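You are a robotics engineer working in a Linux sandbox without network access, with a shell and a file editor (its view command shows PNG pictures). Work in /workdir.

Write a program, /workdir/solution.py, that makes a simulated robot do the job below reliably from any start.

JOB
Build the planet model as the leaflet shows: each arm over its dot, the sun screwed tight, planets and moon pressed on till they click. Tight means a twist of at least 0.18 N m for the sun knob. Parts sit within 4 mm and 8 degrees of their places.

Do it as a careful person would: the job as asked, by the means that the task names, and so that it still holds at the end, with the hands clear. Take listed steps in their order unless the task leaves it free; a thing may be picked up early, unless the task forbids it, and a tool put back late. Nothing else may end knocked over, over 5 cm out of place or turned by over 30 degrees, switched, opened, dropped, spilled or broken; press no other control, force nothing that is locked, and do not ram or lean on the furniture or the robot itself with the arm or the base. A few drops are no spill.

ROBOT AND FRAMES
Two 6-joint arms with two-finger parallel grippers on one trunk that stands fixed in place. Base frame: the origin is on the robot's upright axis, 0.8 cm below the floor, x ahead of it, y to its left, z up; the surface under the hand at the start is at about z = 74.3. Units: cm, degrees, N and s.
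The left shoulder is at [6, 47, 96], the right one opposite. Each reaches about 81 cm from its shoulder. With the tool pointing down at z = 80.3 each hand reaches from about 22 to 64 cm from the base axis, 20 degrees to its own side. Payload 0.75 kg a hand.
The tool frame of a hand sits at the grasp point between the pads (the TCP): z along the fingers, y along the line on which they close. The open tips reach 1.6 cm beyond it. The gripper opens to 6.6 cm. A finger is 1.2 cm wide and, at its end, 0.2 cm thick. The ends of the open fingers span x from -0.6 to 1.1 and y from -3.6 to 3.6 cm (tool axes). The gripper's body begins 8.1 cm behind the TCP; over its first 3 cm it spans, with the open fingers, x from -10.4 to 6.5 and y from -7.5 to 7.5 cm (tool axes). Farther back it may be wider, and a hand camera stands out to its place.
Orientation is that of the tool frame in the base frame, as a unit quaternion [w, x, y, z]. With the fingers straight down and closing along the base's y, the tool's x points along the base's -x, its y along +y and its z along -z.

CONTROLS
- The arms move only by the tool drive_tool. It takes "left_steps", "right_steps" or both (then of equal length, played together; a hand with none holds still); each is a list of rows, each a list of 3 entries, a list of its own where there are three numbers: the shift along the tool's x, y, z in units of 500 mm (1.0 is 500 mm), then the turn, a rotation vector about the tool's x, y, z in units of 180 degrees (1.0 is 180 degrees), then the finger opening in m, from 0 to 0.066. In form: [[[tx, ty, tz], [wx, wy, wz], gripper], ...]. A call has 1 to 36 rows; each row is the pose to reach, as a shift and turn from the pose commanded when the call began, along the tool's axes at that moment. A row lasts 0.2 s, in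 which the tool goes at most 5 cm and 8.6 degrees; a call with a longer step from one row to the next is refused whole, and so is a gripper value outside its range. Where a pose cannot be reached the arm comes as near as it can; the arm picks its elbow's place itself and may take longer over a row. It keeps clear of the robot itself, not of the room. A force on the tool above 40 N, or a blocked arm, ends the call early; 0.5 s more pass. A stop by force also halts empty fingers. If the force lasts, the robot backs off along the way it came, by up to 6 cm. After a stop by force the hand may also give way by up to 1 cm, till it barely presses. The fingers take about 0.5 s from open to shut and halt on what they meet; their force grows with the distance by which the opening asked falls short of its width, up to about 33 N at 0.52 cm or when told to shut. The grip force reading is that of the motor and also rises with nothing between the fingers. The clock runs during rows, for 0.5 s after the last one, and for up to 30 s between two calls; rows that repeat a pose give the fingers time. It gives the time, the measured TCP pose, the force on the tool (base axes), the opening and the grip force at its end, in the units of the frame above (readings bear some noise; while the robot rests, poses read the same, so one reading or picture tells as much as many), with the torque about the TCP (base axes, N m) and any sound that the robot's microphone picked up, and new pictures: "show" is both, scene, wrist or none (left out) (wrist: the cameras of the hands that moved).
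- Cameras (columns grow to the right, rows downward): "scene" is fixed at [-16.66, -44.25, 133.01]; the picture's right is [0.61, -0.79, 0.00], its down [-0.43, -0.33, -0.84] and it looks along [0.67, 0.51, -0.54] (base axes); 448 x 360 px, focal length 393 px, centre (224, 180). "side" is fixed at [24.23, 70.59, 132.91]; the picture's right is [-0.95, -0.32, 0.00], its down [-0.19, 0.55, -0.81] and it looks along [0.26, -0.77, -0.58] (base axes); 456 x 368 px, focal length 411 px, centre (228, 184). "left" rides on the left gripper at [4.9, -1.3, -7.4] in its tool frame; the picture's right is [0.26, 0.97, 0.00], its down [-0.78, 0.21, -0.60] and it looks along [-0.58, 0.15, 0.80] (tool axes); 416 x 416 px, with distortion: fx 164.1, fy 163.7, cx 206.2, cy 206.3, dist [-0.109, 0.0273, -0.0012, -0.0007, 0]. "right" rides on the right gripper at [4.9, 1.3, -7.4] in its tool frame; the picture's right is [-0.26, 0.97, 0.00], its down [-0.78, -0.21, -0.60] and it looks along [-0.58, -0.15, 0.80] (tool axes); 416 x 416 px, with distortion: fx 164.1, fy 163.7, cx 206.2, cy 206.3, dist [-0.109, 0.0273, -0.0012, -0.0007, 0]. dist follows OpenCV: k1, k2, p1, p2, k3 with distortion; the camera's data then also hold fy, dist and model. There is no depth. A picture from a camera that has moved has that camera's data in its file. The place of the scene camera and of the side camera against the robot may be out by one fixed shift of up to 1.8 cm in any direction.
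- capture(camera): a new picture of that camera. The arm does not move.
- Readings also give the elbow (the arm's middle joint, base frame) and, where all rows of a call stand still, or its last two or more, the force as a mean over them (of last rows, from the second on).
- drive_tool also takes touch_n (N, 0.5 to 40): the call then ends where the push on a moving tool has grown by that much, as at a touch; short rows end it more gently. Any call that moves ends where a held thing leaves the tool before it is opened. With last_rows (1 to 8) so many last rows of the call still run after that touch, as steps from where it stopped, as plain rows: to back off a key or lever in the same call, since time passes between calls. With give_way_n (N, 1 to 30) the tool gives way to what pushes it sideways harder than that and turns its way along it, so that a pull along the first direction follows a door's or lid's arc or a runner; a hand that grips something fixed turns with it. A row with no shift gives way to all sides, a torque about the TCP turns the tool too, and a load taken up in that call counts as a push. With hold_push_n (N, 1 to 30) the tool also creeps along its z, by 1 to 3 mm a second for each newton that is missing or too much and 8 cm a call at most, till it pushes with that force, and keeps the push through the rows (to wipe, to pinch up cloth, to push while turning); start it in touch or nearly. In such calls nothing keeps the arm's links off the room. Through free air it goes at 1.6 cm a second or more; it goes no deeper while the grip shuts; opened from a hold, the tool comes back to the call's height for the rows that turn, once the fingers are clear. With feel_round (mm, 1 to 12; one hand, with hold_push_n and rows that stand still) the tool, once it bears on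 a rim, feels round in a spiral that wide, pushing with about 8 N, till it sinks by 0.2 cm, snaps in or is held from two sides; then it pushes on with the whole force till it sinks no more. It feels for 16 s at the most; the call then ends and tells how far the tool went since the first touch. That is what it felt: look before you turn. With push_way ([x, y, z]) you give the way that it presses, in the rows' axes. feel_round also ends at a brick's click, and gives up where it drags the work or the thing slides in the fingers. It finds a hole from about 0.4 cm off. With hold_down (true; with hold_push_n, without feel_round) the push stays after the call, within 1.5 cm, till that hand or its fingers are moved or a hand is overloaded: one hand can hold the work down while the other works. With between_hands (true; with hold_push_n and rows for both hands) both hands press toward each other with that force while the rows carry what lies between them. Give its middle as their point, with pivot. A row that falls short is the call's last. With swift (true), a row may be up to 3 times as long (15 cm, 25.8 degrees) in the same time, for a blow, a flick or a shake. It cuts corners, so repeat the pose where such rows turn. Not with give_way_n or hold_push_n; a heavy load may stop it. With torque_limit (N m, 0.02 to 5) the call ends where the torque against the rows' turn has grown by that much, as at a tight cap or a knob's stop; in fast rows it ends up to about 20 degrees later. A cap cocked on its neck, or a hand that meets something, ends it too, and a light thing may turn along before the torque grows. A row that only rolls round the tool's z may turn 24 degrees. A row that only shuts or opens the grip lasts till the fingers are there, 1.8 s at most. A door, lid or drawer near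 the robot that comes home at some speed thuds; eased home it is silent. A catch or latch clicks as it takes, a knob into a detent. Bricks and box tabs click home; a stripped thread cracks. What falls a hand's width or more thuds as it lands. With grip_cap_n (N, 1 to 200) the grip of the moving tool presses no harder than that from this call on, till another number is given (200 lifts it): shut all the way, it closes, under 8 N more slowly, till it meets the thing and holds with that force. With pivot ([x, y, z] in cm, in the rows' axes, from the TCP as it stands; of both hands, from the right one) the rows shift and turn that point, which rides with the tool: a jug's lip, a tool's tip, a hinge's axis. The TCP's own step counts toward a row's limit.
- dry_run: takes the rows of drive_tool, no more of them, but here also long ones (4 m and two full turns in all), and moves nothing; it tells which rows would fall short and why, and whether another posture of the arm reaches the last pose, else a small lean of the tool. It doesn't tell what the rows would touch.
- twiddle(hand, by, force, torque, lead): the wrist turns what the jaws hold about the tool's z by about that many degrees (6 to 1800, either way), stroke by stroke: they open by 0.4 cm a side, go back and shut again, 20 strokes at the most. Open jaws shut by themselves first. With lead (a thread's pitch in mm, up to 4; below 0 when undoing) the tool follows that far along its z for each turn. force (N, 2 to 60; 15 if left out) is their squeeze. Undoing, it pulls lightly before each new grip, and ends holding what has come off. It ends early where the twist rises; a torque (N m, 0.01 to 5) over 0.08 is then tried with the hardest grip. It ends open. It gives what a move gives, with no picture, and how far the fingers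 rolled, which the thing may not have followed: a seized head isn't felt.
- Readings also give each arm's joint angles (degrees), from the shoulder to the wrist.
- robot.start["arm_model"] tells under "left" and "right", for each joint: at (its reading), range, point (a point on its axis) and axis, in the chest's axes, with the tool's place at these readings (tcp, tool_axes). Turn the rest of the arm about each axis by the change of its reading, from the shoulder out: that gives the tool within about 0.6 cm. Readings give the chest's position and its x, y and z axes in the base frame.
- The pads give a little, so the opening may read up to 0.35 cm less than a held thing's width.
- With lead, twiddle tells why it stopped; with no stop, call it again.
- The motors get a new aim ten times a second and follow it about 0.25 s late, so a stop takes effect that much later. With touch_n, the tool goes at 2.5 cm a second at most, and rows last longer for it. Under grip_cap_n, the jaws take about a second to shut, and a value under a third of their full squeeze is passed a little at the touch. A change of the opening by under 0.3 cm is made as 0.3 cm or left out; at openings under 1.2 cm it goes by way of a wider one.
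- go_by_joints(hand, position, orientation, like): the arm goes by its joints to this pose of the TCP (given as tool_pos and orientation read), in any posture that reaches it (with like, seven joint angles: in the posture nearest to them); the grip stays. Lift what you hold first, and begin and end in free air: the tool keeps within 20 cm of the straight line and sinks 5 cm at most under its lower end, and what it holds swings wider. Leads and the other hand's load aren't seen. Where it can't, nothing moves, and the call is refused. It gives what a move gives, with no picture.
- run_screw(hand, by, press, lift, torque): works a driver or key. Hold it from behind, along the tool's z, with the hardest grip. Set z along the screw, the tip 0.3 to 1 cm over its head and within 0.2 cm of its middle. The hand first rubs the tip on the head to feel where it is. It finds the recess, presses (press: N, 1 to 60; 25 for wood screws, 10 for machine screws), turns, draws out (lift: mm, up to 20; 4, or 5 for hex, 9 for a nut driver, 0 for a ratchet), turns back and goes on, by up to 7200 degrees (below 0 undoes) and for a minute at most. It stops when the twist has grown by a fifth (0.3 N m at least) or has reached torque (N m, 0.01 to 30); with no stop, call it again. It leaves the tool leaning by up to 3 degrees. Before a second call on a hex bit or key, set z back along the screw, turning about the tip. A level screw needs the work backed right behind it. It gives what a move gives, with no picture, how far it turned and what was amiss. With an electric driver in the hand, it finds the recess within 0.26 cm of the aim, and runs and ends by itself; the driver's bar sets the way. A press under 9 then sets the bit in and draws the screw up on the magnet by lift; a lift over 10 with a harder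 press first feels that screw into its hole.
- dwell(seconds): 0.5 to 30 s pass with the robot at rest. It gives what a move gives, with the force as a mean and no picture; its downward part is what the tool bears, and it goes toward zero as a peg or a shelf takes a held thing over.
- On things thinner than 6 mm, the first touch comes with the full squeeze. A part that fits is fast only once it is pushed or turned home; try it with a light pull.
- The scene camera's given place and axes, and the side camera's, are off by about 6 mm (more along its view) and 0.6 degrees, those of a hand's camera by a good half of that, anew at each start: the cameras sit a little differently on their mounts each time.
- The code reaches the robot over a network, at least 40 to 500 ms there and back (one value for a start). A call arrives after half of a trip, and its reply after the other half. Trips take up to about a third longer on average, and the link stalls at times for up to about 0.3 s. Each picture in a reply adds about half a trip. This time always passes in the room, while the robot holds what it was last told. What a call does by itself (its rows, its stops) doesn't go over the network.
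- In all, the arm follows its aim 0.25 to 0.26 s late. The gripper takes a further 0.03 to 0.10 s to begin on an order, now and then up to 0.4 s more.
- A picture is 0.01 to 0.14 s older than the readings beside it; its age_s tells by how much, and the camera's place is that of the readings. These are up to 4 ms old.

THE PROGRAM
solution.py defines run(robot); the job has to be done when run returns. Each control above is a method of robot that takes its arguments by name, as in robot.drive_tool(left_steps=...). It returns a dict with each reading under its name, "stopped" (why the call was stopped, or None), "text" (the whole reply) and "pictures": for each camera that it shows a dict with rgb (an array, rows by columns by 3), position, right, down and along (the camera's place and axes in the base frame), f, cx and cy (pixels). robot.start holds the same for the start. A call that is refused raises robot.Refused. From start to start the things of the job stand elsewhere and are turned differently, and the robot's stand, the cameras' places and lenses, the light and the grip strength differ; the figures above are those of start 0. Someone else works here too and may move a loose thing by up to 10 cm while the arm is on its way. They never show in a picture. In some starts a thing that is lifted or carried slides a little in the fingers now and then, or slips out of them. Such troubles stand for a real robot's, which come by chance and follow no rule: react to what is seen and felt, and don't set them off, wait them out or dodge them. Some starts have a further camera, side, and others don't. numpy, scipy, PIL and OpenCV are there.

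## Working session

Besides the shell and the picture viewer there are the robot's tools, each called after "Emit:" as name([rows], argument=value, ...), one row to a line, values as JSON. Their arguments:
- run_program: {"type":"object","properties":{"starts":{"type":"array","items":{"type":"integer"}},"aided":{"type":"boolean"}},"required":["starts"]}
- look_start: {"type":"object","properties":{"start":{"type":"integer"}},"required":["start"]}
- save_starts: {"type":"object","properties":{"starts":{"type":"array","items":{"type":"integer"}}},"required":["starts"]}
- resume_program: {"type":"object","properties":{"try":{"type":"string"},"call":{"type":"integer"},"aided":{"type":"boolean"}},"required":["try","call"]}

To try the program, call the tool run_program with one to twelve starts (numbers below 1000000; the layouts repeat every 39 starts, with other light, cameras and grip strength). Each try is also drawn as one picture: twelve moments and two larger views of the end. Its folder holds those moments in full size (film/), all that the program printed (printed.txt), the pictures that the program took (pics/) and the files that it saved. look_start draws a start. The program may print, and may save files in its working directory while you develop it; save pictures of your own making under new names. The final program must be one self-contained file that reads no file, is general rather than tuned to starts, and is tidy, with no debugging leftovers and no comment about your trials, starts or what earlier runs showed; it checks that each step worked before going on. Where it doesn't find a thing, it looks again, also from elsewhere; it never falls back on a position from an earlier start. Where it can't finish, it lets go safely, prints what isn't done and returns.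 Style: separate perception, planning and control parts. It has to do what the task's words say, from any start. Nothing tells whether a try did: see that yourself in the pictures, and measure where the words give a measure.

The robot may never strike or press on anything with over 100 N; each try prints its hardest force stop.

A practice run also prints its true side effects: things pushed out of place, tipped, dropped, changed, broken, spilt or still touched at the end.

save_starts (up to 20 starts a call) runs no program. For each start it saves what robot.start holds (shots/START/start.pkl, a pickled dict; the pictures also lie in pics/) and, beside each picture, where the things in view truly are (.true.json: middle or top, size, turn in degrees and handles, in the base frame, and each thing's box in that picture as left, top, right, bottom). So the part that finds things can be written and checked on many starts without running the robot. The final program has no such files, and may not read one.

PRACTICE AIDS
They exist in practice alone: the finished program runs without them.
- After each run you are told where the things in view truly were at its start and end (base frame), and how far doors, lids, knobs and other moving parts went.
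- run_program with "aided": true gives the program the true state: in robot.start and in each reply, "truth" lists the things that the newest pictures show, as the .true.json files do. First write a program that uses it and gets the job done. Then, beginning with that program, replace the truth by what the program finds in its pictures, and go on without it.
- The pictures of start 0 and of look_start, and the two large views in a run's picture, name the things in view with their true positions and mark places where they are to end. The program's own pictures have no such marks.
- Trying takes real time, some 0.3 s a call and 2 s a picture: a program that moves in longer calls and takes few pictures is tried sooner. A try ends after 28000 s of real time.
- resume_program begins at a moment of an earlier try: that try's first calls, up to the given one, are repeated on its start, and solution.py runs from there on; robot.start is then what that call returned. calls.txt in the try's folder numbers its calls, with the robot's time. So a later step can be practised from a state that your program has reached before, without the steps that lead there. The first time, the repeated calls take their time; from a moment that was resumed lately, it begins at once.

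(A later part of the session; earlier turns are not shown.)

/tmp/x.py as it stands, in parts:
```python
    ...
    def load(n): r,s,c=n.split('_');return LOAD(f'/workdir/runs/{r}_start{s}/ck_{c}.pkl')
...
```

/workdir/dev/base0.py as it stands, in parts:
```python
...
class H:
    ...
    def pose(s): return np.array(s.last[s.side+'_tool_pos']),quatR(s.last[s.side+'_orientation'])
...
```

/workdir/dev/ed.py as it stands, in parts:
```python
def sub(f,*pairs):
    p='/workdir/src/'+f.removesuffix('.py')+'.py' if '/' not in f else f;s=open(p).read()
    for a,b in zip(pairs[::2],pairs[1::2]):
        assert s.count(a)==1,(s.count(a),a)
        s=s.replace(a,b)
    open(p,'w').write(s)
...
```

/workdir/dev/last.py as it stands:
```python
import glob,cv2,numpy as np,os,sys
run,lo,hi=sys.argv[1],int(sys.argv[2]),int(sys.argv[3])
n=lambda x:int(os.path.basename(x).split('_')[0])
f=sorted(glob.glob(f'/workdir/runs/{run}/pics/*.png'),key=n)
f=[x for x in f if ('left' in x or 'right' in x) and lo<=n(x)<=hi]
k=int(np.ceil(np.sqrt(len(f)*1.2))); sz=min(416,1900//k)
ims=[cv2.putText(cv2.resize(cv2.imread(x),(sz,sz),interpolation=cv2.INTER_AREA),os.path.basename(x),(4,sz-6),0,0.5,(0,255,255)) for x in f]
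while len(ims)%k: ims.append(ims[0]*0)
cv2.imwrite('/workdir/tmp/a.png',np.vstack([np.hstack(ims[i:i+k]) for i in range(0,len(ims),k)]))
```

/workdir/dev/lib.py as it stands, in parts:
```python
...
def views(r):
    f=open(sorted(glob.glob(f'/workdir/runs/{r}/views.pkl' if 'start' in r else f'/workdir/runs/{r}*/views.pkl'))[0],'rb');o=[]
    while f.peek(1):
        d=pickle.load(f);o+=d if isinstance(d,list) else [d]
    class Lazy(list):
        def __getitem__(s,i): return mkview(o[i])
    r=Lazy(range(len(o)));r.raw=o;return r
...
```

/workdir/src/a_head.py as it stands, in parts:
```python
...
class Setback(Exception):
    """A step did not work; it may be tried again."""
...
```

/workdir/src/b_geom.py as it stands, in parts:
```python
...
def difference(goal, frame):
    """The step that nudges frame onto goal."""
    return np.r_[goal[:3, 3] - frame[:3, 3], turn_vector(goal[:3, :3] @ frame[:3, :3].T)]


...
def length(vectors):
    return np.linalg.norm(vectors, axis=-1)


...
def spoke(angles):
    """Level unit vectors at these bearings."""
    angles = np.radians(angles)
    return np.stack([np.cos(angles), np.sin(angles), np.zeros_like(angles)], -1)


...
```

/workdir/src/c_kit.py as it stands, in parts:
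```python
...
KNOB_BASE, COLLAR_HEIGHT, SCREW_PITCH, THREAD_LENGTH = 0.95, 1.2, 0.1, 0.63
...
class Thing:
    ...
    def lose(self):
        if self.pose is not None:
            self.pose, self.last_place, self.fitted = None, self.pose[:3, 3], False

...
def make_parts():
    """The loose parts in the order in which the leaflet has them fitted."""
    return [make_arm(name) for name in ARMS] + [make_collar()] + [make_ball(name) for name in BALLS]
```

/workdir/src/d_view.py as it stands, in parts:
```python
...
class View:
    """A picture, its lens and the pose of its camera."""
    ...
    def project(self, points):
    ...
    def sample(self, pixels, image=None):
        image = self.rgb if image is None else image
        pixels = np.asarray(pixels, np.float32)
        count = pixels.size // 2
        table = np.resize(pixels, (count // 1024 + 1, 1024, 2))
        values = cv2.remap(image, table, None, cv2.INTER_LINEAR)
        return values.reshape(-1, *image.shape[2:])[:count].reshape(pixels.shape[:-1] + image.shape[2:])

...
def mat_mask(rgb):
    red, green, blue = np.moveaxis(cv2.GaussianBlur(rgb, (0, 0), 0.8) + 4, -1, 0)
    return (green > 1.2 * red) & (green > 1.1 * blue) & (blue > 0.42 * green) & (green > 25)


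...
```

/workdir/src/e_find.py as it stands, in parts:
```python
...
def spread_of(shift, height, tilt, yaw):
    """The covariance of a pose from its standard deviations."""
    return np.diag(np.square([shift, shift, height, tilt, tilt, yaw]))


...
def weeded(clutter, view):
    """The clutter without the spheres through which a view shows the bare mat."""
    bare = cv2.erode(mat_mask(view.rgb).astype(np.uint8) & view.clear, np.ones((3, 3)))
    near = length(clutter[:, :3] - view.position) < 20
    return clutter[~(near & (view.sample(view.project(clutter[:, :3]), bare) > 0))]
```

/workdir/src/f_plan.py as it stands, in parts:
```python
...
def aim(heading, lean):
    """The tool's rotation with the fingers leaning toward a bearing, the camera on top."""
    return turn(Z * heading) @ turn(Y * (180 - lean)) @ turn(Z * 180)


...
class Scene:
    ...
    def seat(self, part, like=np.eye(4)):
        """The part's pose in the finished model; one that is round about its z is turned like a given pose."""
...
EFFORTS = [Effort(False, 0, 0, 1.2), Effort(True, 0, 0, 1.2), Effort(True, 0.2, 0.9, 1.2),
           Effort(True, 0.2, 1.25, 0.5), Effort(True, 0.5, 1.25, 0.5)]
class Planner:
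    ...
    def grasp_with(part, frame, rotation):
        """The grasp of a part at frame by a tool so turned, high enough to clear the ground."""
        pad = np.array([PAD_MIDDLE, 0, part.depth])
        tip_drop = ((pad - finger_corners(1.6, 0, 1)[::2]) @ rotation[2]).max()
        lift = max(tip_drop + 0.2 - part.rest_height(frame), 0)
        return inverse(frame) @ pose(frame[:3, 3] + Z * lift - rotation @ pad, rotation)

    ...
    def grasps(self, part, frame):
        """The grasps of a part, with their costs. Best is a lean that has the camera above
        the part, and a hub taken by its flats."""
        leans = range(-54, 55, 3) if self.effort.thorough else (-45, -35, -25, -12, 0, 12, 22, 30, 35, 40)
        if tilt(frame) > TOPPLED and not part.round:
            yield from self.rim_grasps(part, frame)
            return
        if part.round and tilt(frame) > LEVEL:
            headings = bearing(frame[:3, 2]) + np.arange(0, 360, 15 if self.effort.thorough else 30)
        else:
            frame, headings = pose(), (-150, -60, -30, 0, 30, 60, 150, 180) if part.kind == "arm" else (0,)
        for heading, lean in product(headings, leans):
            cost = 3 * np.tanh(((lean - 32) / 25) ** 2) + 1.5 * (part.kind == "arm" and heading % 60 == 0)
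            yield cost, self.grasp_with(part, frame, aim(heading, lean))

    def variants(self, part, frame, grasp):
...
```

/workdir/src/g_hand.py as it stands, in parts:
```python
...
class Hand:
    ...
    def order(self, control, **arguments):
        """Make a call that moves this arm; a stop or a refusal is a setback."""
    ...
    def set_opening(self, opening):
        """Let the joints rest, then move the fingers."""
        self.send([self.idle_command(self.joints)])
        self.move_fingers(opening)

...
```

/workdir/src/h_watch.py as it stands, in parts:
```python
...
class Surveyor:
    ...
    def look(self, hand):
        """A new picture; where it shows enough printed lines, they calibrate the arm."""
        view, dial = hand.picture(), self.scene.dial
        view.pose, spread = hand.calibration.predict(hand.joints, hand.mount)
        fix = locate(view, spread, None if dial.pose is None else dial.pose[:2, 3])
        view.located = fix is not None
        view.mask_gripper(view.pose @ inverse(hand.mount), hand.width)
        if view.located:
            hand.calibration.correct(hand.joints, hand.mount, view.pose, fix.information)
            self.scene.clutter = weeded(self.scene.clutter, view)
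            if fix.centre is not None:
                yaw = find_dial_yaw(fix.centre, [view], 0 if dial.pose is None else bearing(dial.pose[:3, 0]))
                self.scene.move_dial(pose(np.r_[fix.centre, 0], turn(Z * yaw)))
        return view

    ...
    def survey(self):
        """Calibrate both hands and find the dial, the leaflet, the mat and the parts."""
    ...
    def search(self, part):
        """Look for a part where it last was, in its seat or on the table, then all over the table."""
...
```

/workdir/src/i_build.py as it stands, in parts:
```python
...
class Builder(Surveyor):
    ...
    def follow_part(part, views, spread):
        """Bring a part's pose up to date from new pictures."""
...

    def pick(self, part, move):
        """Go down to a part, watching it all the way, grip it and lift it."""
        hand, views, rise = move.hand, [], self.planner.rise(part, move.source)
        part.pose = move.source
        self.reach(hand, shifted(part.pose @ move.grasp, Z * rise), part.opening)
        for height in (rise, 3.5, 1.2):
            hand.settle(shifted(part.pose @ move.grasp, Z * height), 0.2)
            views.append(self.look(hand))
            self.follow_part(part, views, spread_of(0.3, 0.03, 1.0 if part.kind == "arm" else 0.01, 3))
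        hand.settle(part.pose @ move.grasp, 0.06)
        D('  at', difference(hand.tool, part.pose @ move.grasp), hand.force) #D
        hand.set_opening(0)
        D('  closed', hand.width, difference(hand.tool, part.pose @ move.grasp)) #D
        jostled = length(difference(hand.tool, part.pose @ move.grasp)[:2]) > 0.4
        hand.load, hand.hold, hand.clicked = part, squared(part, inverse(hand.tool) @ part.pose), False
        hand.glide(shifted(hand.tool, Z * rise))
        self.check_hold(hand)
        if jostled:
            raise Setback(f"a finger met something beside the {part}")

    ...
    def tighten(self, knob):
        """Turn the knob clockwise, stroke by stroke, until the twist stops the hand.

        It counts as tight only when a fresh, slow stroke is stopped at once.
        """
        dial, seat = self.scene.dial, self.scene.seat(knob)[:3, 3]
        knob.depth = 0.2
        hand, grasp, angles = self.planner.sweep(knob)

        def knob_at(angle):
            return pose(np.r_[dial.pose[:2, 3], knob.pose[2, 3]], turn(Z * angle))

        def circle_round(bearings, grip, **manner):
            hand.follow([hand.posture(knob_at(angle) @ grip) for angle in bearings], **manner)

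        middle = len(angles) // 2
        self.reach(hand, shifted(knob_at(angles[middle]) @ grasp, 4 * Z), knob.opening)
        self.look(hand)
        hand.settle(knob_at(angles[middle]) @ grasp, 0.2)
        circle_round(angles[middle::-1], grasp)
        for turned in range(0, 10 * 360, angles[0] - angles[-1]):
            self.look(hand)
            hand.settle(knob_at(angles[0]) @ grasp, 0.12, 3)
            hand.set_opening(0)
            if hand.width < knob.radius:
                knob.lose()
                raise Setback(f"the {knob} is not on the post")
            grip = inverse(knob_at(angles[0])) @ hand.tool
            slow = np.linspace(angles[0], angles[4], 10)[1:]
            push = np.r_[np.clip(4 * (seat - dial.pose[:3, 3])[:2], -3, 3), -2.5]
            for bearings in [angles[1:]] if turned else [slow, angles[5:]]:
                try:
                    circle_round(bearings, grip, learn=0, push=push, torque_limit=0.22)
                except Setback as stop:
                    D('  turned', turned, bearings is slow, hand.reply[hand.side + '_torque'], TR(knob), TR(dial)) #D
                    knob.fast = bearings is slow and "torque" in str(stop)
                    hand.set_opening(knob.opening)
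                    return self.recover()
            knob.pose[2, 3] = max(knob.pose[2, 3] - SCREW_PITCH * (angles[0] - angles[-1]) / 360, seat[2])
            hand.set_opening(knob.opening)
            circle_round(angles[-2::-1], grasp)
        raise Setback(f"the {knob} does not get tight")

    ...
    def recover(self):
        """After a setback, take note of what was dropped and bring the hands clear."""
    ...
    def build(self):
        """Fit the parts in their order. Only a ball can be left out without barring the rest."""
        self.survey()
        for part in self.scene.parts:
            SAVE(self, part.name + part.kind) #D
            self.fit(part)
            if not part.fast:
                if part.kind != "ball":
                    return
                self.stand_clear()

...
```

```bash
cd /workdir; sed -n 56,148p src/e_find.py; sed -n 215,244p src/e_find.py; sed -n 332,350p src/e_find.py; cat dev/lib.py; ls runs/*/views.pkl | wc -l; ls runs/05[67]*/views.pkl | wc -l; nproc
```

```text
def edge_support(thing, frame, views):
    """For each visible edge point, from 0 to 1, how clearly an edge shows just there."""
    offsets = np.array([-0.5, 0.5, -4, 4])
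    steepness = np.concatenate([edge_profiles(thing, frame, view, offsets)[2] for view in views])
    return np.tanh(np.maximum(steepness[:, :2].max(1) - steepness[:, 2:].min(1), 0) ** 2 / 0.02)


def best_views(views, point, count=7):
    """The nearest of the views that show a point from well above."""
    showing = [view for view in views
               if view.shows(view.project(point[None]))[0] and unit(view.position - point)[2] > 0.35]
    return sorted(showing, key=lambda view: length(view.position - point))[:count]


def resemblance(tones, colour):
    """From 0 to 1, how much tones are like a colour; strong colours vary more with the light."""
    tolerance = [0.7, 0.36, 0.36] + np.abs(tone(colour)) * [0, 0.25, 0.25]
    return np.exp(-np.square((tones - tone(colour)) / tolerance).sum(-1))


class Mosaic:
    """What most of the views agree on in level planes over a patch of the table."""

    STEP = 0.2

    def __init__(self, views, low, high):
        self.views, self.layers = views, {}
        self.points = np.stack(np.meshgrid(*(np.arange(a, b, self.STEP) for a, b in zip(low, high)), [0],
                                           indexing="ij"), -1)[:, :, 0]

    def layer(self, height):
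        height = round(height / 0.4) * 0.4
        if height not in self.layers:
            stack = []
            for view in self.views:
                pixels = view.project(self.points + Z * height)
                seen = view.shows(pixels) & (unit(view.position - self.points)[..., 2] > 0.5)
                stack.append(np.where(seen[..., None], view.sample(pixels, view.tones), np.float32(9)))
            stack = np.sort(stack, 0)
            middle = np.maximum((stack < 9).sum(0, keepdims=True) - 1, 0) // 2
            self.layers[height] = cv2.GaussianBlur(np.take_along_axis(stack, middle, 0)[0], (0, 0), 0.7)
        return self.layers[height]

    def discs(self, colour, radius, height, count):
        """The likeliest middles of discs of a colour that stand out from their surroundings."""
        layer = self.layer(height)
        alike, score = resemblance(layer, colour), []
        for way in spoke(np.arange(0, 360, 30.0))[:, :2] / self.STEP:
            inner, outer = (tuple(np.round(way * reach).astype(int)) for reach in (0.7 * radius, radius + 0.5))
            contrast = length(np.roll(layer, inner, (0, 1)) - np.roll(layer, outer, (0, 1)))
            score.append(np.roll(alike, inner, (0, 1)) * np.tanh(contrast / 0.25))
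        score = np.mean(np.sqrt(score), 0) ** 2
        peaks = (score == ndimage.maximum_filter(score, 9)) & (score > 0.15)
        return list(self.points[peaks][np.argsort(-score[peaks])[:count]] + Z * height)


def likeness(part, frame, views):
    """From 0 to 1, how well the part's colour shows where it would be."""
    if part.kind == "arm" and tilt(frame) > TOPPLED:  # The flats of its hub mirror the room.
        return 1.0
    face = part.radius * 0.72 * spoke(np.arange(0, 360, 30.0))
    face = apply(frame, face * 0.7 if part.round else face + Z * part.foot * frame[2, 2])
    tones = np.array([view.sample(view.project(face), view.tones) for view in views])
    shades = [part.colour] + SHADES.get(part.colour, [])
    return max(resemblance(np.median(tones, (0, 1)), shade) for shade in shades)


def merit(part, frame, views):
    """From 0 to 1, how well the pictures bear out the part at this pose."""
    if not views:
        return 0.0
    support = edge_support(part, frame, views)
    return support.sum() / (len(support) + 2 * len(views)) * likeness(part, frame, views) ** 0.5


def rods_show(arm, frame, views):
    """Whether the pictures show an arm's rods at this pose; its hub alone is like any other."""
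    support = edge_support(Thing(arm.name, "rods", arm.edges, []), frame, views)
    return support.sum() >= 0.55 * len(support)


def track(part, frame, views, spread):
    """The part's pose near frame, or None if the pictures do not show it there."""
    best, most = None, 0.3 if part.fitted else 0.42
    for shift in np.r_[[[0, 0, 0]], 0.6 * spoke(np.arange(0, 360, 60.0))]:
        fitted = fit_edges(part, shifted(frame, shift), views, spread, (5, 4, 3, 3, 2, 2, 1.5, 1.2, 1.2, 1.2))
        worth = merit(part, fitted, views)
        if worth > most and (part.kind != "arm" or rods_show(part, fitted, views)):
            best, most = fitted, worth + 0.03
        if most > 0.75:
            break
    return best

def fit_any_way(part, frame, views):
    """The best pose near frame of a part that may be tilted."""
    guesses = [frame]
    if part.kind == "hub":
        guesses = [nudged(spun(frame, spin), [0, 0, 0, 0, 0, yaw])
                   for spin in (0, 20, 40) for yaw in range(0, 180, 30 if tilt(frame) > TOPPLED else 180)]
    elif len(part.edges):
        guesses += [nudged(frame, np.r_[0, 0, 0, tip]) for tip in 28 * spoke(np.arange(0, 360, 60.0))]
    if part.kind == "arm":
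        guesses += [turned for _, turned, _ in arms_on(frame, [part], views)]
    spread, bias = spread_of(0.4, 0.4, 15 if len(guesses) > 1 else 0.01, 15), 0.001 if part.kind == "arm" else 0.004
    return max((fit_edges(part, guess, views, spread) for guess in guesses),
               key=lambda fitted: merit(part, fitted, views) - bias * min(tilt(fitted), TOPPLED))


def look_alikes(part, mosaic, fallen):
    """Fitted poses of what may be this ball, collar or hub.
    One that has fallen may also be on the dial, and a hub on its side."""
    rise, radius = 0 if part.round else part.foot, max(part.radius, length(part.body[:, :2]).max() + 0.3)
    for ground in GROUNDS[:2 + fallen]:
        postures = [(min(part.foot, part.radius) if ground else part.foot, rise, radius, 0)]
        if fallen and part.kind == "hub":
            postures.append((1.45, 1.0, 0.75, 90))
        for height, above, size, slant in postures:
            for point in mosaic.discs(part.colour, size, ground + height + above, 9 if part.kind == "hub" else 5):
                views = best_views(mosaic.views, point)
                if len(views) > 1:
                    yield fit_any_way(part, pose(point - Z * above, turn(X * slant)), views)


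def find_clutter(scene, mosaic):
    """Spheres over the pegs and rests on the mat, apart from the things known."""
    layer, known = mosaic.layer(0.4) - tone(MAT_COLOUR), scene.obstacles()
    inside = ((mosaic.points > scene.mat[0] + 1) & (mosaic.points < scene.mat[1] - 1))[..., :2].all(-1)
    inside &= length(mosaic.points - scene.dial.pose[:3, 3]) > DIAL_RADIUS
    points = mosaic.points[(layer[..., 1] > 0.4) & (layer[..., 0] > 0.1) & (layer[..., 0] < 3) & inside]
    low = known[known[:, 2] < 3]
    apart = (cdist(points[:, :2], low[:, :2]) - low[:, 3]).min(1) > 0.2
    return np.c_[points[apart] + 0.25 * Z, np.full(apart.sum(), 0.25)]


def weeded(clutter, view):
    """The clutter without the spheres through which a view shows the bare mat."""
    bare = cv2.erode(mat_mask(view.rgb).astype(np.uint8) & view.clear, np.ones((3, 3)))
    near = length(clutter[:, :3] - view.position) < 20
    return clutter[~(near & (view.sample(view.project(clutter[:, :3]), bare) > 0))]
import sys,glob,pickle,time
sys.path.insert(0,'/workdir')
from tools import *
for f in sorted(glob.glob('/workdir/src/*.py')): exec(compile(open(f).read(),f,'exec'))
np.set_printoptions(precision=2, suppress=True, linewidth=170)
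def getlog(r):
    return pickle.load(open(sorted(glob.glob(f'/workdir/runs/{r}*/log.pkl'))[0] if 'start' not in r else f'/workdir/runs/{r}/log.pkl','rb'))
class Fake:
    class Refused(Exception): pass
    def __init__(s,log): s.start=log[0][2]
def frames(log,side,stand=None):
    h=Hand(Fake(log),side,pose([-50,0,-74.3]) if stand is None else stand);out=[]
    for n,k,r in log[1:]:
        if isinstance(r,str): continue
        if f'{side}_tool_pos' in r: h.read(r)
        if side in (r.get('pictures') or {}): out.append((h.joints.copy(),h.width,View(r['pictures'][side])))
    return h,out
def mkview(d):
    v=View.__new__(View);v.__dict__.update(d);v.rgb=v.rgb.astype(np.float32);m=v.rgb[mat_mask(v.rgb)];v.tones=tone(v.rgb*(MAT_COLOUR/np.median(m,0) if len(m)>500 else 1));return v
def sv(n):
    o=pickle.load(open(f'/workdir/tmp/sv{n}.pkl','rb'))
    return [mkview(d) for d in o['left']+o['right']],o
def crop(v,point,half,size=300,draw=(),up=True):
    """virtual pinhole looking at point; half = cm half-width"""
    a=unit(point-v.position);r=unit(np.cross(a,Z)) if abs(a[2])<.98 else unit(np.cross(a,X));d=np.cross(a,r)
    g=np.linspace(-half,half,size);P=point+g[None,:,None]*r+g[:,None,None]*d
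    im=cv2.remap(v.rgb,v.project(P).astype(np.float32),None,cv2.INTER_CUBIC).clip(0,255).astype(np.uint8)
    for k,Q in enumerate(draw):
        w=Q-v.position;w=w*length(point-v.position)/(w@a)[:,None]
        for x,y in np.c_[w@r,w@d]/half*(size-1)/2+(size-1)/2:
            if abs(x)<1e4 and abs(y)<1e4: cv2.circle(im,(int(round(x)),int(round(y))),1 if size>330 else 0,[(255,0,255),(0,255,255),(255,0,0)][k%3],-1)
    return im
def outl(p,f,v): return apply(f,p.outline(apply(inverse(f),v.position),f[2,:3])[0])
def true_pose(t,M):
    p=[p for p in make_parts() if str(p)==t['name']][0]
    c=np.array([*t['centre'][:2],t['foot_top_z'][0]+p.foot])
    if p.kind=='arm': c-=(t['size'][0]/2-1.3)*spoke(t['yaw'])
    return M@pose(c,turn(Z*t['yaw']))
def true_world(n):
    T=truth(n);st=load(n);d=T['star dial']
    class R: start=st
    M=pose([-50,0,-d['foot_top_z'][0]]);H=[Hand(R,s,M) for s in('left','right')]
    for h in H: h.joints=h.home
    sc=Scene();sc.dial.pose=M@pose([*d['centre'][:2],d['foot_top_z'][0]],turn(Z*d['yaw']));sc.mat[1,2]=-.8
    for p in sc.parts:
        if str(p) in T: p.pose=true_pose(T[str(p)],M)
    return sc,H,Planner(sc,H)
def views(r):
    f=open(sorted(glob.glob(f'/workdir/runs/{r}/views.pkl' if 'start' in r else f'/workdir/runs/{r}*/views.pkl'))[0],'rb');o=[]
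    while f.peek(1):
        d=pickle.load(f);o+=d if isinstance(d,list) else [d]
    class Lazy(list):
        def __getitem__(s,i): return mkview(o[i])
    r=Lazy(range(len(o)));r.raw=o;return r
def label(im,t): cv2.putText(im,str(t),(3,13),0,0.45,(255,255,255),1);return im
def moves(r,S=None):
    L=getlog(r.replace('_','_start'));H={h.side:h for h in S.hands} if S else {s:Hand(Fake(L),s,pose()) for s in('left','right')};C={s:h.linkage.forward(h.command) for s,h in H.items()};out=[]
    for i,(n,k,rep) in enumerate(L):
        if isinstance(rep,str): continue
        if n=='go_by_joints':
            C[k['hand']]=pose(k['position'],Rotation.from_quat(np.roll(k['orientation'],-1)).as_matrix());H[k['hand']].read(rep)
        if n=='drive_tool':
            s='left' if 'left_steps' in k else 'right';h=H[s];j0=h.joints;h.read(rep)
            P=[C[s]]+[C[s]@pose(np.array(a)*50,turn(np.array(b)*180)) for a,b,g in k[s+'_steps']];C[s]=P[-1]
            out.append(dict(i=i,side=s,P=P,cmd=np.array([np.full(6,np.nan) if (q:=h.linkage.solve(p)) is None else q for p in P]),j0=j0,j=h.joints,w=h.linkage.weight(h.joints),F=h.force,T=np.array(rep[s+'_torque']),open=k[s+'_steps'][-1][2],h=h,rep=rep,k=k))
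    return out
REC=None;D=print
def TR(p): return None
class _U(pickle.Unpickler):
    def persistent_load(s,k): return globals()[k]
def ck(r,name): return _U(open(f"/workdir/runs/{r.replace('_','_start')}/ck_{name}.pkl",'rb')).load()
def why(S,p,frame):
    pl=S.planner
    for h in S.hands:
        sp=np.r_[pl.surroundings(h,p,parked=True),p.spheres(frame)[length(p.body[:,:3])>1.3]]
        for c,g in pl.grasps(p,frame):
            t=frame@g;q=h.calibration.joints(t);q2=h.calibration.joints(shifted(t,Z*pl.rise(p,frame)))
            if q is None: continue
            boxes,_=gripper_shape(round(p.span+1.2,1));gap=box_gaps(apply(inverse(t),sp[:,:3]),boxes).min(1)-sp[:,3]
            print(h.side,'lean %.0f yb %.0f'%(np.degrees(np.arcsin(g[2,0])),bearing(g[:,1])),np.round(q),'%.1f %.1f'%(pl.strain(h,q),pl.strain(h,q2)),'gap %.2f'%gap.min(),sp[gap.argmin()],'%.1f'%pl.station_cost(h,p,frame,g,pl.surroundings(h,p,parked=True),pl.rise(p,frame)))
def plan_map(S,name='a'):
    im=np.full((700,1000,3),255,np.uint8);c=S.scene.dial.pose[:3,3];f=lambda p:(int(500-(p[1]-c[1])*10),int(400-(p[0]-c[0])*10))
    cv2.rectangle(im,f(S.scene.mat[0]),f(S.scene.mat[1]),(0,150,0))
    for s in S.scene.obstacles(): cv2.circle(im,f(s),int(s[3]*10),(255,0,0) if s[3]==.25 and s[2]==.25 else (0,0,0))
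    return im
57
24
2
```

```bash
cd /workdir; python dev/last.py 063_start337 640 690; cat runs/063_start337/printed.txt
```

```text
Setback: the mercury ball is not in the fingers
Setback: something holds the right hand back
Setback: the mercury ball is not in the fingers
Setback: there is no way to bring the mercury ball to its seat
Setback: there is no way to bring the mercury ball to its seat
Setback: there is no way to bring the mercury ball to its seat
Not done: mercury ball
```

View /workdir/tmp/a.png

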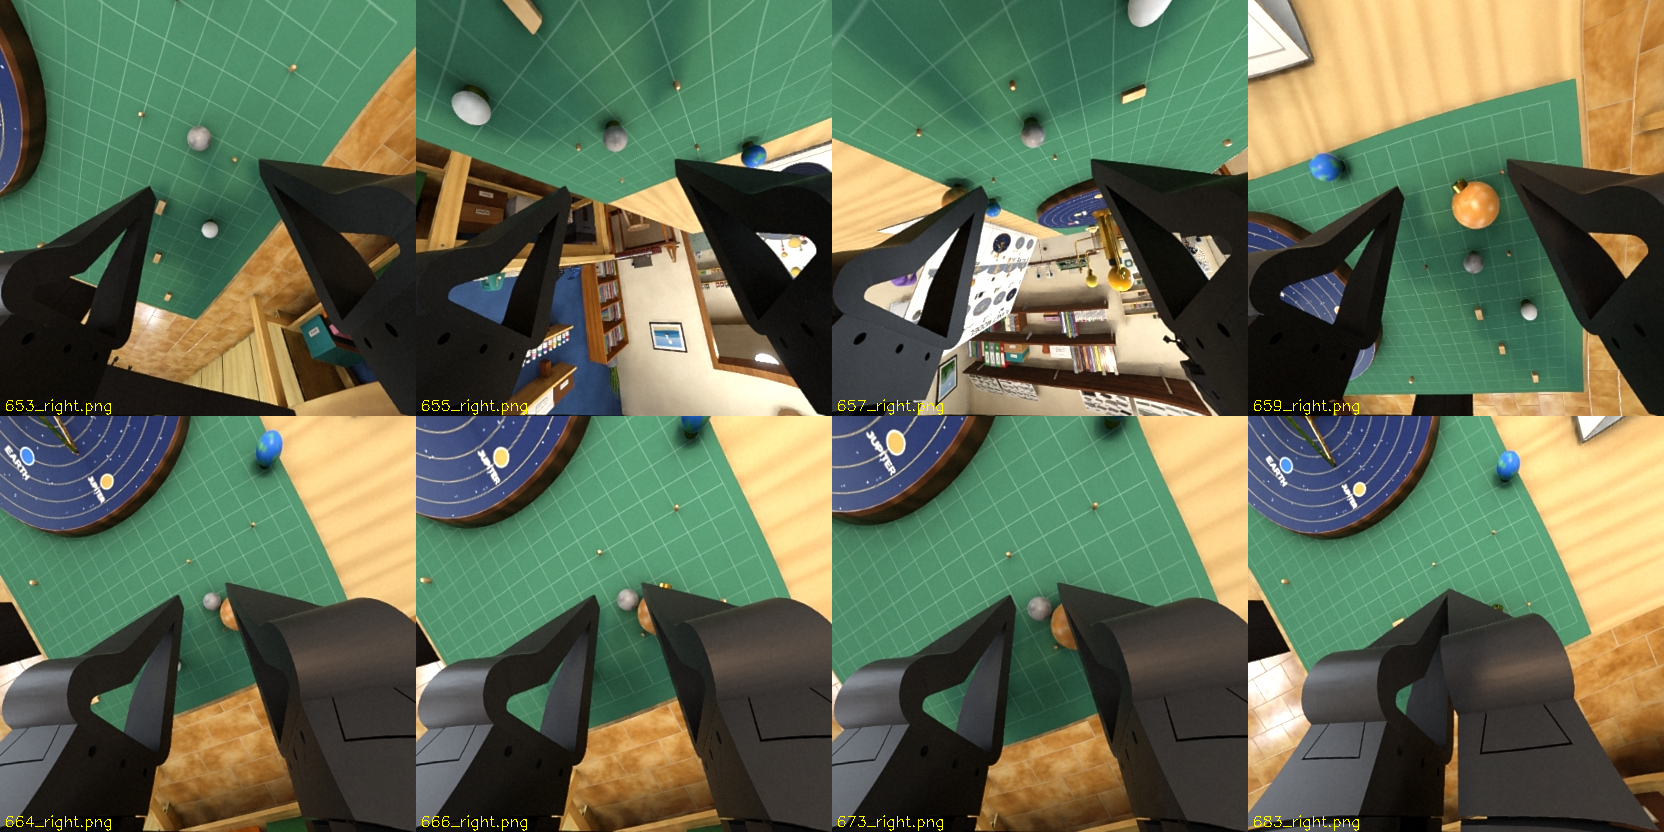

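```bash
cd /workdir; grep -n "def mat_mask" -A8 src/d_view.py; grep -n "def shows" -A6 src/d_view.py; grep -n "def sample" -A8 src/d_view.py; cat dev/r.sh; cat > /tmp/a.py <<'E'
from lib import *
import os
def bare_at(points, view, reach):
    bare = cv2.erode(mat_mask(view.rgb).astype(np.uint8) & view.clear, np.ones((3, 3)))
    return (length(points - view.position) < reach) & (view.sample(view.project(points), bare) > 0)
P={str(p):p for p in make_parts()}
n=0;H=np.zeros(14,int)
for f in sorted(glob.glob('/workdir/runs/05*/views.pkl')):
    r=f.split('/')[-2]
    try: V=views(r)
    except Exception as e: print(r,e);continue
    for i,d in enumerate(V.raw):
        if d['by']!='pick' or not d['located']: continue
        v=View.__new__(View);v.__dict__.update(d);v.rgb=v.rgb.astype(np.float32);n+=1
        for name,fr in d['poses'].items():
            p=P.get(name)
            if p is None or not p.round or fr is None or fr[2,3]>5: continue
            pts=fr[:3,3]+0.6*p.radius*spoke(np.arange(0,360,30.0))
            k=bare_at(pts,v,30).sum();H[k]+=1
            if k>=7: print(r,i,name,k,'dist %.0f'%length(fr[:3,3]-v.position),fr[:3,3])
print(n,H)
E
sh dev/r.sh /tmp/a.py
```

```text
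122:def mat_mask(rgb):
123-    red, green, blue = np.moveaxis(cv2.GaussianBlur(rgb, (0, 0), 0.8) + 4, -1, 0)
124-    return (green > 1.2 * red) & (green > 1.1 * blue) & (blue > 0.42 * green) & (green > 25)
125-
126-
127-def dial_mask(rgb):
128-    red, green, blue = np.moveaxis(cv2.medianBlur(rgb, 5) + 4, -1, 0)
129-    return (blue > 1.25 * red) & (blue > 1.3 * green) & (blue > 35)
130-
79:    def shows(self, pixels):
80-        """Whether pixels lie in the picture and are not covered by the gripper."""
81-        return self.sample(pixels, self.clear) > 0
82-
83-    def mask(self, corners):
84-        cv2.fillConvexPoly(self.clear, cv2.convexHull(np.round(self.project(corners)).astype(np.int32)), 0)
85-
71:    def sample(self, pixels, image=None):
72-        image = self.rgb if image is None else image
73-        pixels = np.asarray(pixels, np.float32)
74-        count = pixels.size // 2
75-        table = np.resize(pixels, (count // 1024 + 1, 1024, 2))
76-        values = cv2.remap(image, table, None, cv2.INTER_LINEAR)
77-        return values.reshape(-1, *image.shape[2:])[:count].reshape(pixels.shape[:-1] + image.shape[2:])
78-
79-    def shows(self, pixels):
cd /workdir/dev; PYTHONPATH=.:$PYTHONPATH OMP_NUM_THREADS=1 OPENBLAS_NUM_THREADS=1 python "$@"
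053_start69 195 jupiter ball 12 dist 16 [  0.21 -20.97   1.9 ]
053_start69 196 jupiter ball 12 dist 14 [  0.21 -20.97   1.9 ]
053_start69 197 jupiter ball 12 dist 12 [  0.21 -20.97   1.9 ]
053_start80 100 venus ball 12 dist 17 [-17.07  -8.99   1.3 ]
053_start80 101 venus ball 12 dist 15 [-17.07  -8.99   1.3 ]
053_start80 102 venus ball 12 dist 13 [-17.07  -8.99   1.3 ]
053_start93 285 mars ball 12 dist 14 [-8.76  3.29  1.22]
053_start93 294 mars ball 12 dist 15 [-8.76  3.29  1.22]
053_start93 303 mars ball 12 dist 15 [-8.76  3.29  1.22]
053_start93 312 mars ball 12 dist 15 [-8.76  3.29  1.22]
053_start93 321 mars ball 12 dist 14 [-8.76  3.28  1.22]
053_start93 354 jupiter ball 12 dist 15 [  1.62 -31.73   1.9 ]
053_start93 355 jupiter ball 12 dist 12 [  1.62 -31.73   1.9 ]
053_start93 356 jupiter ball 12 dist 10 [  1.62 -31.73   1.9 ]
053_start93 408 mars ball 12 dist 15 [-8.51  3.53  1.22]
053_start93 408 saturn ball 12 dist 15 [-4.66  7.04  1.6 ]
053_start93 417 mars ball 12 dist 16 [-8.51  3.53  1.22]
053_start93 417 saturn ball 12 dist 15 [-4.66  7.05  1.6 ]
053_start93 426 mars ball 12 dist 15 [-8.51  3.53  1.22]
053_start93 426 saturn ball 12 dist 14 [-4.65  7.03  1.6 ]
053_start93 435 mars ball 12 dist 15 [-8.51  3.53  1.22]
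053_start93 435 saturn ball 12 dist 14 [-4.65  7.05  1.6 ]
053_start93 444 mars ball 12 dist 15 [-8.51  3.53  1.22]
053_start93 444 saturn ball 12 dist 14 [-4.66  7.03  1.6 ]
053_start93 453 mars ball 12 dist 15 [-8.51  3.53  1.22]
053_start93 453 saturn ball 12 dist 15 [-4.65  7.05  1.6 ]
053_start93 462 mars ball 12 dist 15 [-8.51  3.53  1.22]
053_start93 462 saturn ball 12 dist 14 [-4.65  7.02  1.6 ]
053_start93 471 mars ball 12 dist 15 [-8.51  3.53  1.22]
053_start93 471 saturn ball 12 dist 15 [-4.66  7.05  1.6 ]
053_start93 480 mars ball 12 dist 15 [-8.51  3.53  1.22]
053_start93 480 saturn ball 12 dist 14 [-4.66  7.02  1.6 ]
053_start93 489 mars ball 12 dist 16 [-8.51  3.53  1.22]
053_start93 489 saturn ball 12 dist 15 [-4.65  7.05  1.6 ]
056_start105 61 venus ball 10 dist 16 [-2.67 35.44  1.3 ]
056_start105 62 venus ball 12 dist 14 [-2.67 35.44  1.3 ]
056_start105 63 venus ball 12 dist 12 [-2.67 35.44  1.3 ]
056_start105 76 venus ball 12 dist 26 [-2.67 35.44  1.3 ]
056_start105 77 venus ball 9 dist 25 [-2.67 35.44  1.3 ]
056_start107 158 mars ball 12 dist 13 [ 2.61 21.03  1.22]
056_start109 237 saturn ball 12 dist 16 [-4.12 19.55  1.6 ]
056_start114 219 saturn ball 12 dist 14 [ 3.23 41.9   1.6 ]
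056_start132 268 saturn ball 12 dist 15 [-10.14  12.42   1.6 ]
057_start117 151 earth ball 8 dist 13 [ -2.85 -18.25   1.4 ]
057_start117 152 earth ball 8 dist 11 [ -2.85 -18.25   1.4 ]
057_start122 94 moon ball 12 dist 17 [-17.47  -3.46   0.93]
057_start122 95 moon ball 12 dist 15 [-17.47  -3.46   0.93]
057_start122 96 moon ball 12 dist 13 [-17.47  -3.46   0.93]
059_start322 100 jupiter ball 12 dist 16 [  9.32 -21.07   1.9 ]
059_start322 101 jupiter ball 12 dist 14 [  9.32 -21.07   1.9 ]
059_start322 102 jupiter ball 12 dist 12 [  9.32 -21.07   1.9 ]
059_start322 215 jupiter ball 12 dist 16 [  9.32 -21.07   1.9 ]
059_start322 216 jupiter ball 8 dist 14 [  9.32 -21.07   1.9 ]
059_start322 217 jupiter ball 7 dist 12 [  9.32 -21.07   1.9 ]
2153 [12640    30     5     0     1     0     0     1     3     1     1     0    48     0]
```

```bash
cd /workdir; cp -r src bak/src_k; cat dev/ed.py; cat > /tmp/e.py <<'E'
from ed import *
sub('e_find.py','''def weeded(clutter, view):
    """The clutter without the spheres through which a view shows the bare mat."""
    bare = cv2.erode(mat_mask(view.rgb).astype(np.uint8) & view.clear, np.ones((3, 3)))
    near = length(clutter[:, :3] - view.position) < 20
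    return clutter[~(near & (view.sample(view.project(clutter[:, :3]), bare) > 0))]
''','''def empty(points, view):
    """For each point, whether a view from near by shows the bare mat through it."""
    bare = cv2.erode(mat_mask(view.rgb).astype(np.uint8) & view.clear, np.ones((3, 3)))
    return (length(points - view.position) < 20) & (view.sample(view.project(points), bare) > 0)


def vanished(part, view):
    """Whether the part is a loose ball that a view shows to have left its place."""
    if not view.located or not part.round or part.fitted or part.pose is None:
        return False
    return empty(part.pose[:3, 3] + 0.6 * part.radius * spoke(np.arange(0, 360, 30.0)), view).mean() > 0.7
''')
sub('h_watch.py','''            self.scene.clutter = weeded(self.scene.clutter, view)
''','''            self.scene.clutter = self.scene.clutter[~empty(self.scene.clutter[:, :3], view)]
''')
sub('f_plan.py','''        the part, and a hub taken by its flats."""
''','''        the part, and a hub taken by its flats. Jaws that shut on a ball's socket are the last resort."""
''')
sub('f_plan.py','''            yield cost, self.grasp_with(part, frame, aim(heading, lean))
''','''            grasp = self.grasp_with(part, frame, aim(heading, lean))
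            if abs(grasp[2, 1]) < 0.55 or part.radius > 1.2 or self.effort is EFFORTS[-1]:
                yield cost, grasp
''')
sub('i_build.py','''    def pick(self, part, move):
''','''    def check_neighbours(self, part, view):
        """Find any other ball that has left its place, for it may now lie in the fingers' way."""
        for other in self.scene.parts:
            if other is not part and vanished(other, view):
                other.lose()
                self.recover()
                self.search(other)
                raise Setback(f"the {other} is not where it was")

    def pick(self, part, move):
''')
sub('i_build.py','''            self.follow_part(part, views, spread_of(0.3, 0.03, 1.0 if part.kind == "arm" else 0.01, 3))
''','''            self.follow_part(part, views, spread_of(0.3, 0.03, 1.0 if part.kind == "arm" else 0.01, 3))
            self.check_neighbours(part, views[-1])
''')
sub('i_build.py','''hand.force) #D
        hand.set_opening(0)
''','''hand.force) #D
        if length(difference(hand.tool, part.pose @ move.grasp)[:3]) > 0.6:
            raise Setback(f"something keeps the fingers from the {part}")
        hand.set_opening(0)
''')
sub('i_build.py','''        It counts as tight only when a fresh, slow stroke is stopped at once.
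''',None) if False else None
sub('i_build.py','''        It counts as tight only when a fresh, slow stroke is stopped at once.
''','''        Each stroke starts from a slack wrist, since the stop goes by the growth of the twist.
        The knob counts as tight only when the first stroke, a short and slow one, is stopped.
''')
sub('i_build.py','''        for turned in range(0, 10 * 360, angles[0] - angles[-1]):
            self.look(hand)
''','''        slow = np.linspace(angles[0], angles[4], 10)
        for stroke in [slow] + [angles] * (10 * 360 // (angles[0] - angles[-1])):
            self.look(hand)
''')
sub('i_build.py','''            slow = np.linspace(angles[0], angles[4], 10)[1:]
''','')
sub('i_build.py','''            for bearings in [angles[1:]] if turned else [slow, angles[5:]]:
                try:
                    circle_round(bearings, grip, learn=0, push=push, torque_limit=0.22)
                except Setback as stop:
                    D('  turned', turned, bearings is slow, hand.reply[hand.side + '_torque'], TR(knob), TR(dial)) #D
                    knob.fast = bearings is slow and "torque" in str(stop)
                    hand.set_opening(knob.opening)
                    return self.recover()
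            knob.pose[2, 3] = max(knob.pose[2, 3] - SCREW_PITCH * (angles[0] - angles[-1]) / 360, seat[2])
            hand.set_opening(knob.opening)
            circle_round(angles[-2::-1], grasp)
''','''            try:
                circle_round(stroke[1:], grip, learn=0, push=push, torque_limit=0.22)
            except Setback as stop:
                D('  turned', stroke is slow, stop, hand.reply[hand.side + '_torque'], TR(knob), TR(dial)) #D
                knob.fast = stroke is slow and "torque" in str(stop)
                hand.set_opening(knob.opening)
                return self.recover()
            knob.pose[2, 3] = max(knob.pose[2, 3] - SCREW_PITCH * (stroke[0] - stroke[-1]) / 360, seat[2])
            hand.set_opening(knob.opening)
            circle_round(stroke[-2::-1], grasp)
''')
sub('i_build.py','''        """Fit the parts in their order. Only a ball can be left out without barring the rest."""
        self.survey()
        for part in self.scene.parts:
''','''        """Fit the parts in their order. Only a ball can be left out without barring the rest,
        and it gets a second turn when the others are out of its way."""
        self.survey()
        for part in self.scene.parts * 2:
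''')
E
sh dev/r.sh /tmp/e.py; diff -r bak/src_k src
python - <<'E'
import glob,pickle,collections
C=collections.Counter()
for f in sorted(glob.glob('/workdir/runs/05*/log.pkl')):
    try: L=pickle.load(open(f,'rb'))
    except Exception as e: continue
    prev=False;m=0;two=0
    for n,k,r in L:
        t='torque_limit' in k
        if t:
            m=max(m,len(k.get('left_steps') or k.get('right_steps')));two+=prev
        prev=t
    if m: print(f.split('/')[-2],m,two,end=' | ')
E
```

```text
def sub(f,*pairs):
    p='/workdir/src/'+f.removesuffix('.py')+'.py' if '/' not in f else f;s=open(p).read()
    for a,b in zip(pairs[::2],pairs[1::2]):
        assert s.count(a)==1,(s.count(a),a)
        s=s.replace(a,b)
    open(p,'w').write(s)
def cut(f,a,b,new):
    p='/workdir/src/'+f.removesuffix('.py')+'.py' if '/' not in f else f;s=open(p).read();assert s.count(a)==1,(s.count(a),a)
    i=s.index(a);j=len(s) if b is None else s.index(b,i+1);open(p,'w').write(s[:i]+new+s[j:])
diff -r bak/src_k/e_find.py src/e_find.py
343,344c343,344
< def weeded(clutter, view):
<     """The clutter without the spheres through which a view shows the bare mat."""
---
> def empty(points, view):
>     """For each point, whether a view from near by shows the bare mat through it."""
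346,347c346,353
<     near = length(clutter[:, :3] - view.position) < 20
<     return clutter[~(near & (view.sample(view.project(clutter[:, :3]), bare) > 0))]
---
>     return (length(points - view.position) < 20) & (view.sample(view.project(points), bare) > 0)
> 
> 
> def vanished(part, view):
>     """Whether the part is a loose ball that a view shows to have left its place."""
>     if not view.located or not part.round or part.fitted or part.pose is None:
>         return False
>     return empty(part.pose[:3, 3] + 0.6 * part.radius * spoke(np.arange(0, 360, 30.0)), view).mean() > 0.7
diff -r bak/src_k/f_plan.py src/f_plan.py
245c245
<         the part, and a hub taken by its flats."""
---
>         the part, and a hub taken by its flats. Jaws that shut on a ball's socket are the last resort."""
256c256,258
<             yield cost, self.grasp_with(part, frame, aim(heading, lean))
---
>             grasp = self.grasp_with(part, frame, aim(heading, lean))
>             if abs(grasp[2, 1]) < 0.55 or part.radius > 1.2 or self.effort is EFFORTS[-1]:
>                 yield cost, grasp
diff -r bak/src_k/h_watch.py src/h_watch.py
30c30
<             self.scene.clutter = weeded(self.scene.clutter, view)
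---
>             self.scene.clutter = self.scene.clutter[~empty(self.scene.clutter[:, :3], view)]
diff -r bak/src_k/i_build.py src/i_build.py
19a20,28
>     def check_neighbours(self, part, view):
>         """Find any other ball that has left its place, for it may now lie in the fingers' way."""
>         for other in self.scene.parts:
>             if other is not part and vanished(other, view):
>                 other.lose()
>                 self.recover()
>                 self.search(other)
>                 raise Setback(f"the {other} is not where it was")
> 
28a38
>             self.check_neighbours(part, views[-1])
30a41,42
>         if length(difference(hand.tool, part.pose @ move.grasp)[:3]) > 0.6:
>             raise Setback(f"something keeps the fingers from the {part}")
166c178,179
<         It counts as tight only when a fresh, slow stroke is stopped at once.
---
>         Each stroke starts from a slack wrist, since the stop goes by the growth of the twist.
>         The knob counts as tight only when the first stroke, a short and slow one, is stopped.
183c196,197
<         for turned in range(0, 10 * 360, angles[0] - angles[-1]):
---
>         slow = np.linspace(angles[0], angles[4], 10)
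>         for stroke in [slow] + [angles] * (10 * 360 // (angles[0] - angles[-1])):
191d204
<             slow = np.linspace(angles[0], angles[4], 10)[1:]
193,201c206,213
<             for bearings in [angles[1:]] if turned else [slow, angles[5:]]:
<                 try:
<                     circle_round(bearings, grip, learn=0, push=push, torque_limit=0.22)
<                 except Setback as stop:
<                     D('  turned', turned, bearings is slow, hand.reply[hand.side + '_torque'], TR(knob), TR(dial)) #D
<                     knob.fast = bearings is slow and "torque" in str(stop)
<                     hand.set_opening(knob.opening)
<                     return self.recover()
<             knob.pose[2, 3] = max(knob.pose[2, 3] - SCREW_PITCH * (angles[0] - angles[-1]) / 360, seat[2])
---
>             try:
>                 circle_round(stroke[1:], grip, learn=0, push=push, torque_limit=0.22)
>             except Setback as stop:
>                 D('  turned', stroke is slow, stop, hand.reply[hand.side + '_torque'], TR(knob), TR(dial)) #D
>                 knob.fast = stroke is slow and "torque" in str(stop)
>                 hand.set_opening(knob.opening)
>                 return self.recover()
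>             knob.pose[2, 3] = max(knob.pose[2, 3] - SCREW_PITCH * (stroke[0] - stroke[-1]) / 360, seat[2])
203c215
<             circle_round(angles[-2::-1], grasp)
---
>             circle_round(stroke[-2::-1], grasp)
314c326,327
<         """Fit the parts in their order. Only a ball can be left out without barring the rest."""
---
>         """Fit the parts in their order. Only a ball can be left out without barring the rest,
>         and it gets a second turn when the others are out of its way."""
316c329
<         for part in self.scene.parts:
---
>         for part in self.scene.parts * 2:
051_start43 28 1 | 051_start55 20 1 | 051_start56 36 7 | 051_start58 36 7 | 051_start60 26 1 | 051_start61 30 1 | 051_start62 33 1 | 051_start63 26 1 | 051_start64 26 2 | 051_start66 22 1 | 051_start85 29 1 | 052_start54 20 1 | 053_start104 22 1 | 053_start68 24 1 | 053_start69 28 1 | 053_start70 22 1 | 053_start74 22 1 | 053_start75 36 8 | 053_start78 29 1 | 053_start80 24 1 | 053_start81 20 1 | 053_start86 26 2 | 053_start93 21 1 | 053_start98 18 1 | 056_start105 22 1 | 056_start106 21 1 | 056_start107 23 1 | 056_start108 16 1 | 056_start109 21 2 | 056_start110 23 1 | 056_start111 33 1 | 056_start112 20 2 | 056_start113 22 1 | 056_start114 36 7 | 056_start132 21 1 | 057_start115 24 1 | 057_start116 36 8 | 057_start117 29 1 | 057_start118 24 1 | 057_start119 24 1 | 057_start120 20 1 | 057_start121 28 1 | 057_start122 27 1 | 057_start123 26 1 | 057_start124 29 1 | 057_start145 20 1 | 057_start148 22 1 | 059_start322 24 1 | 
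```

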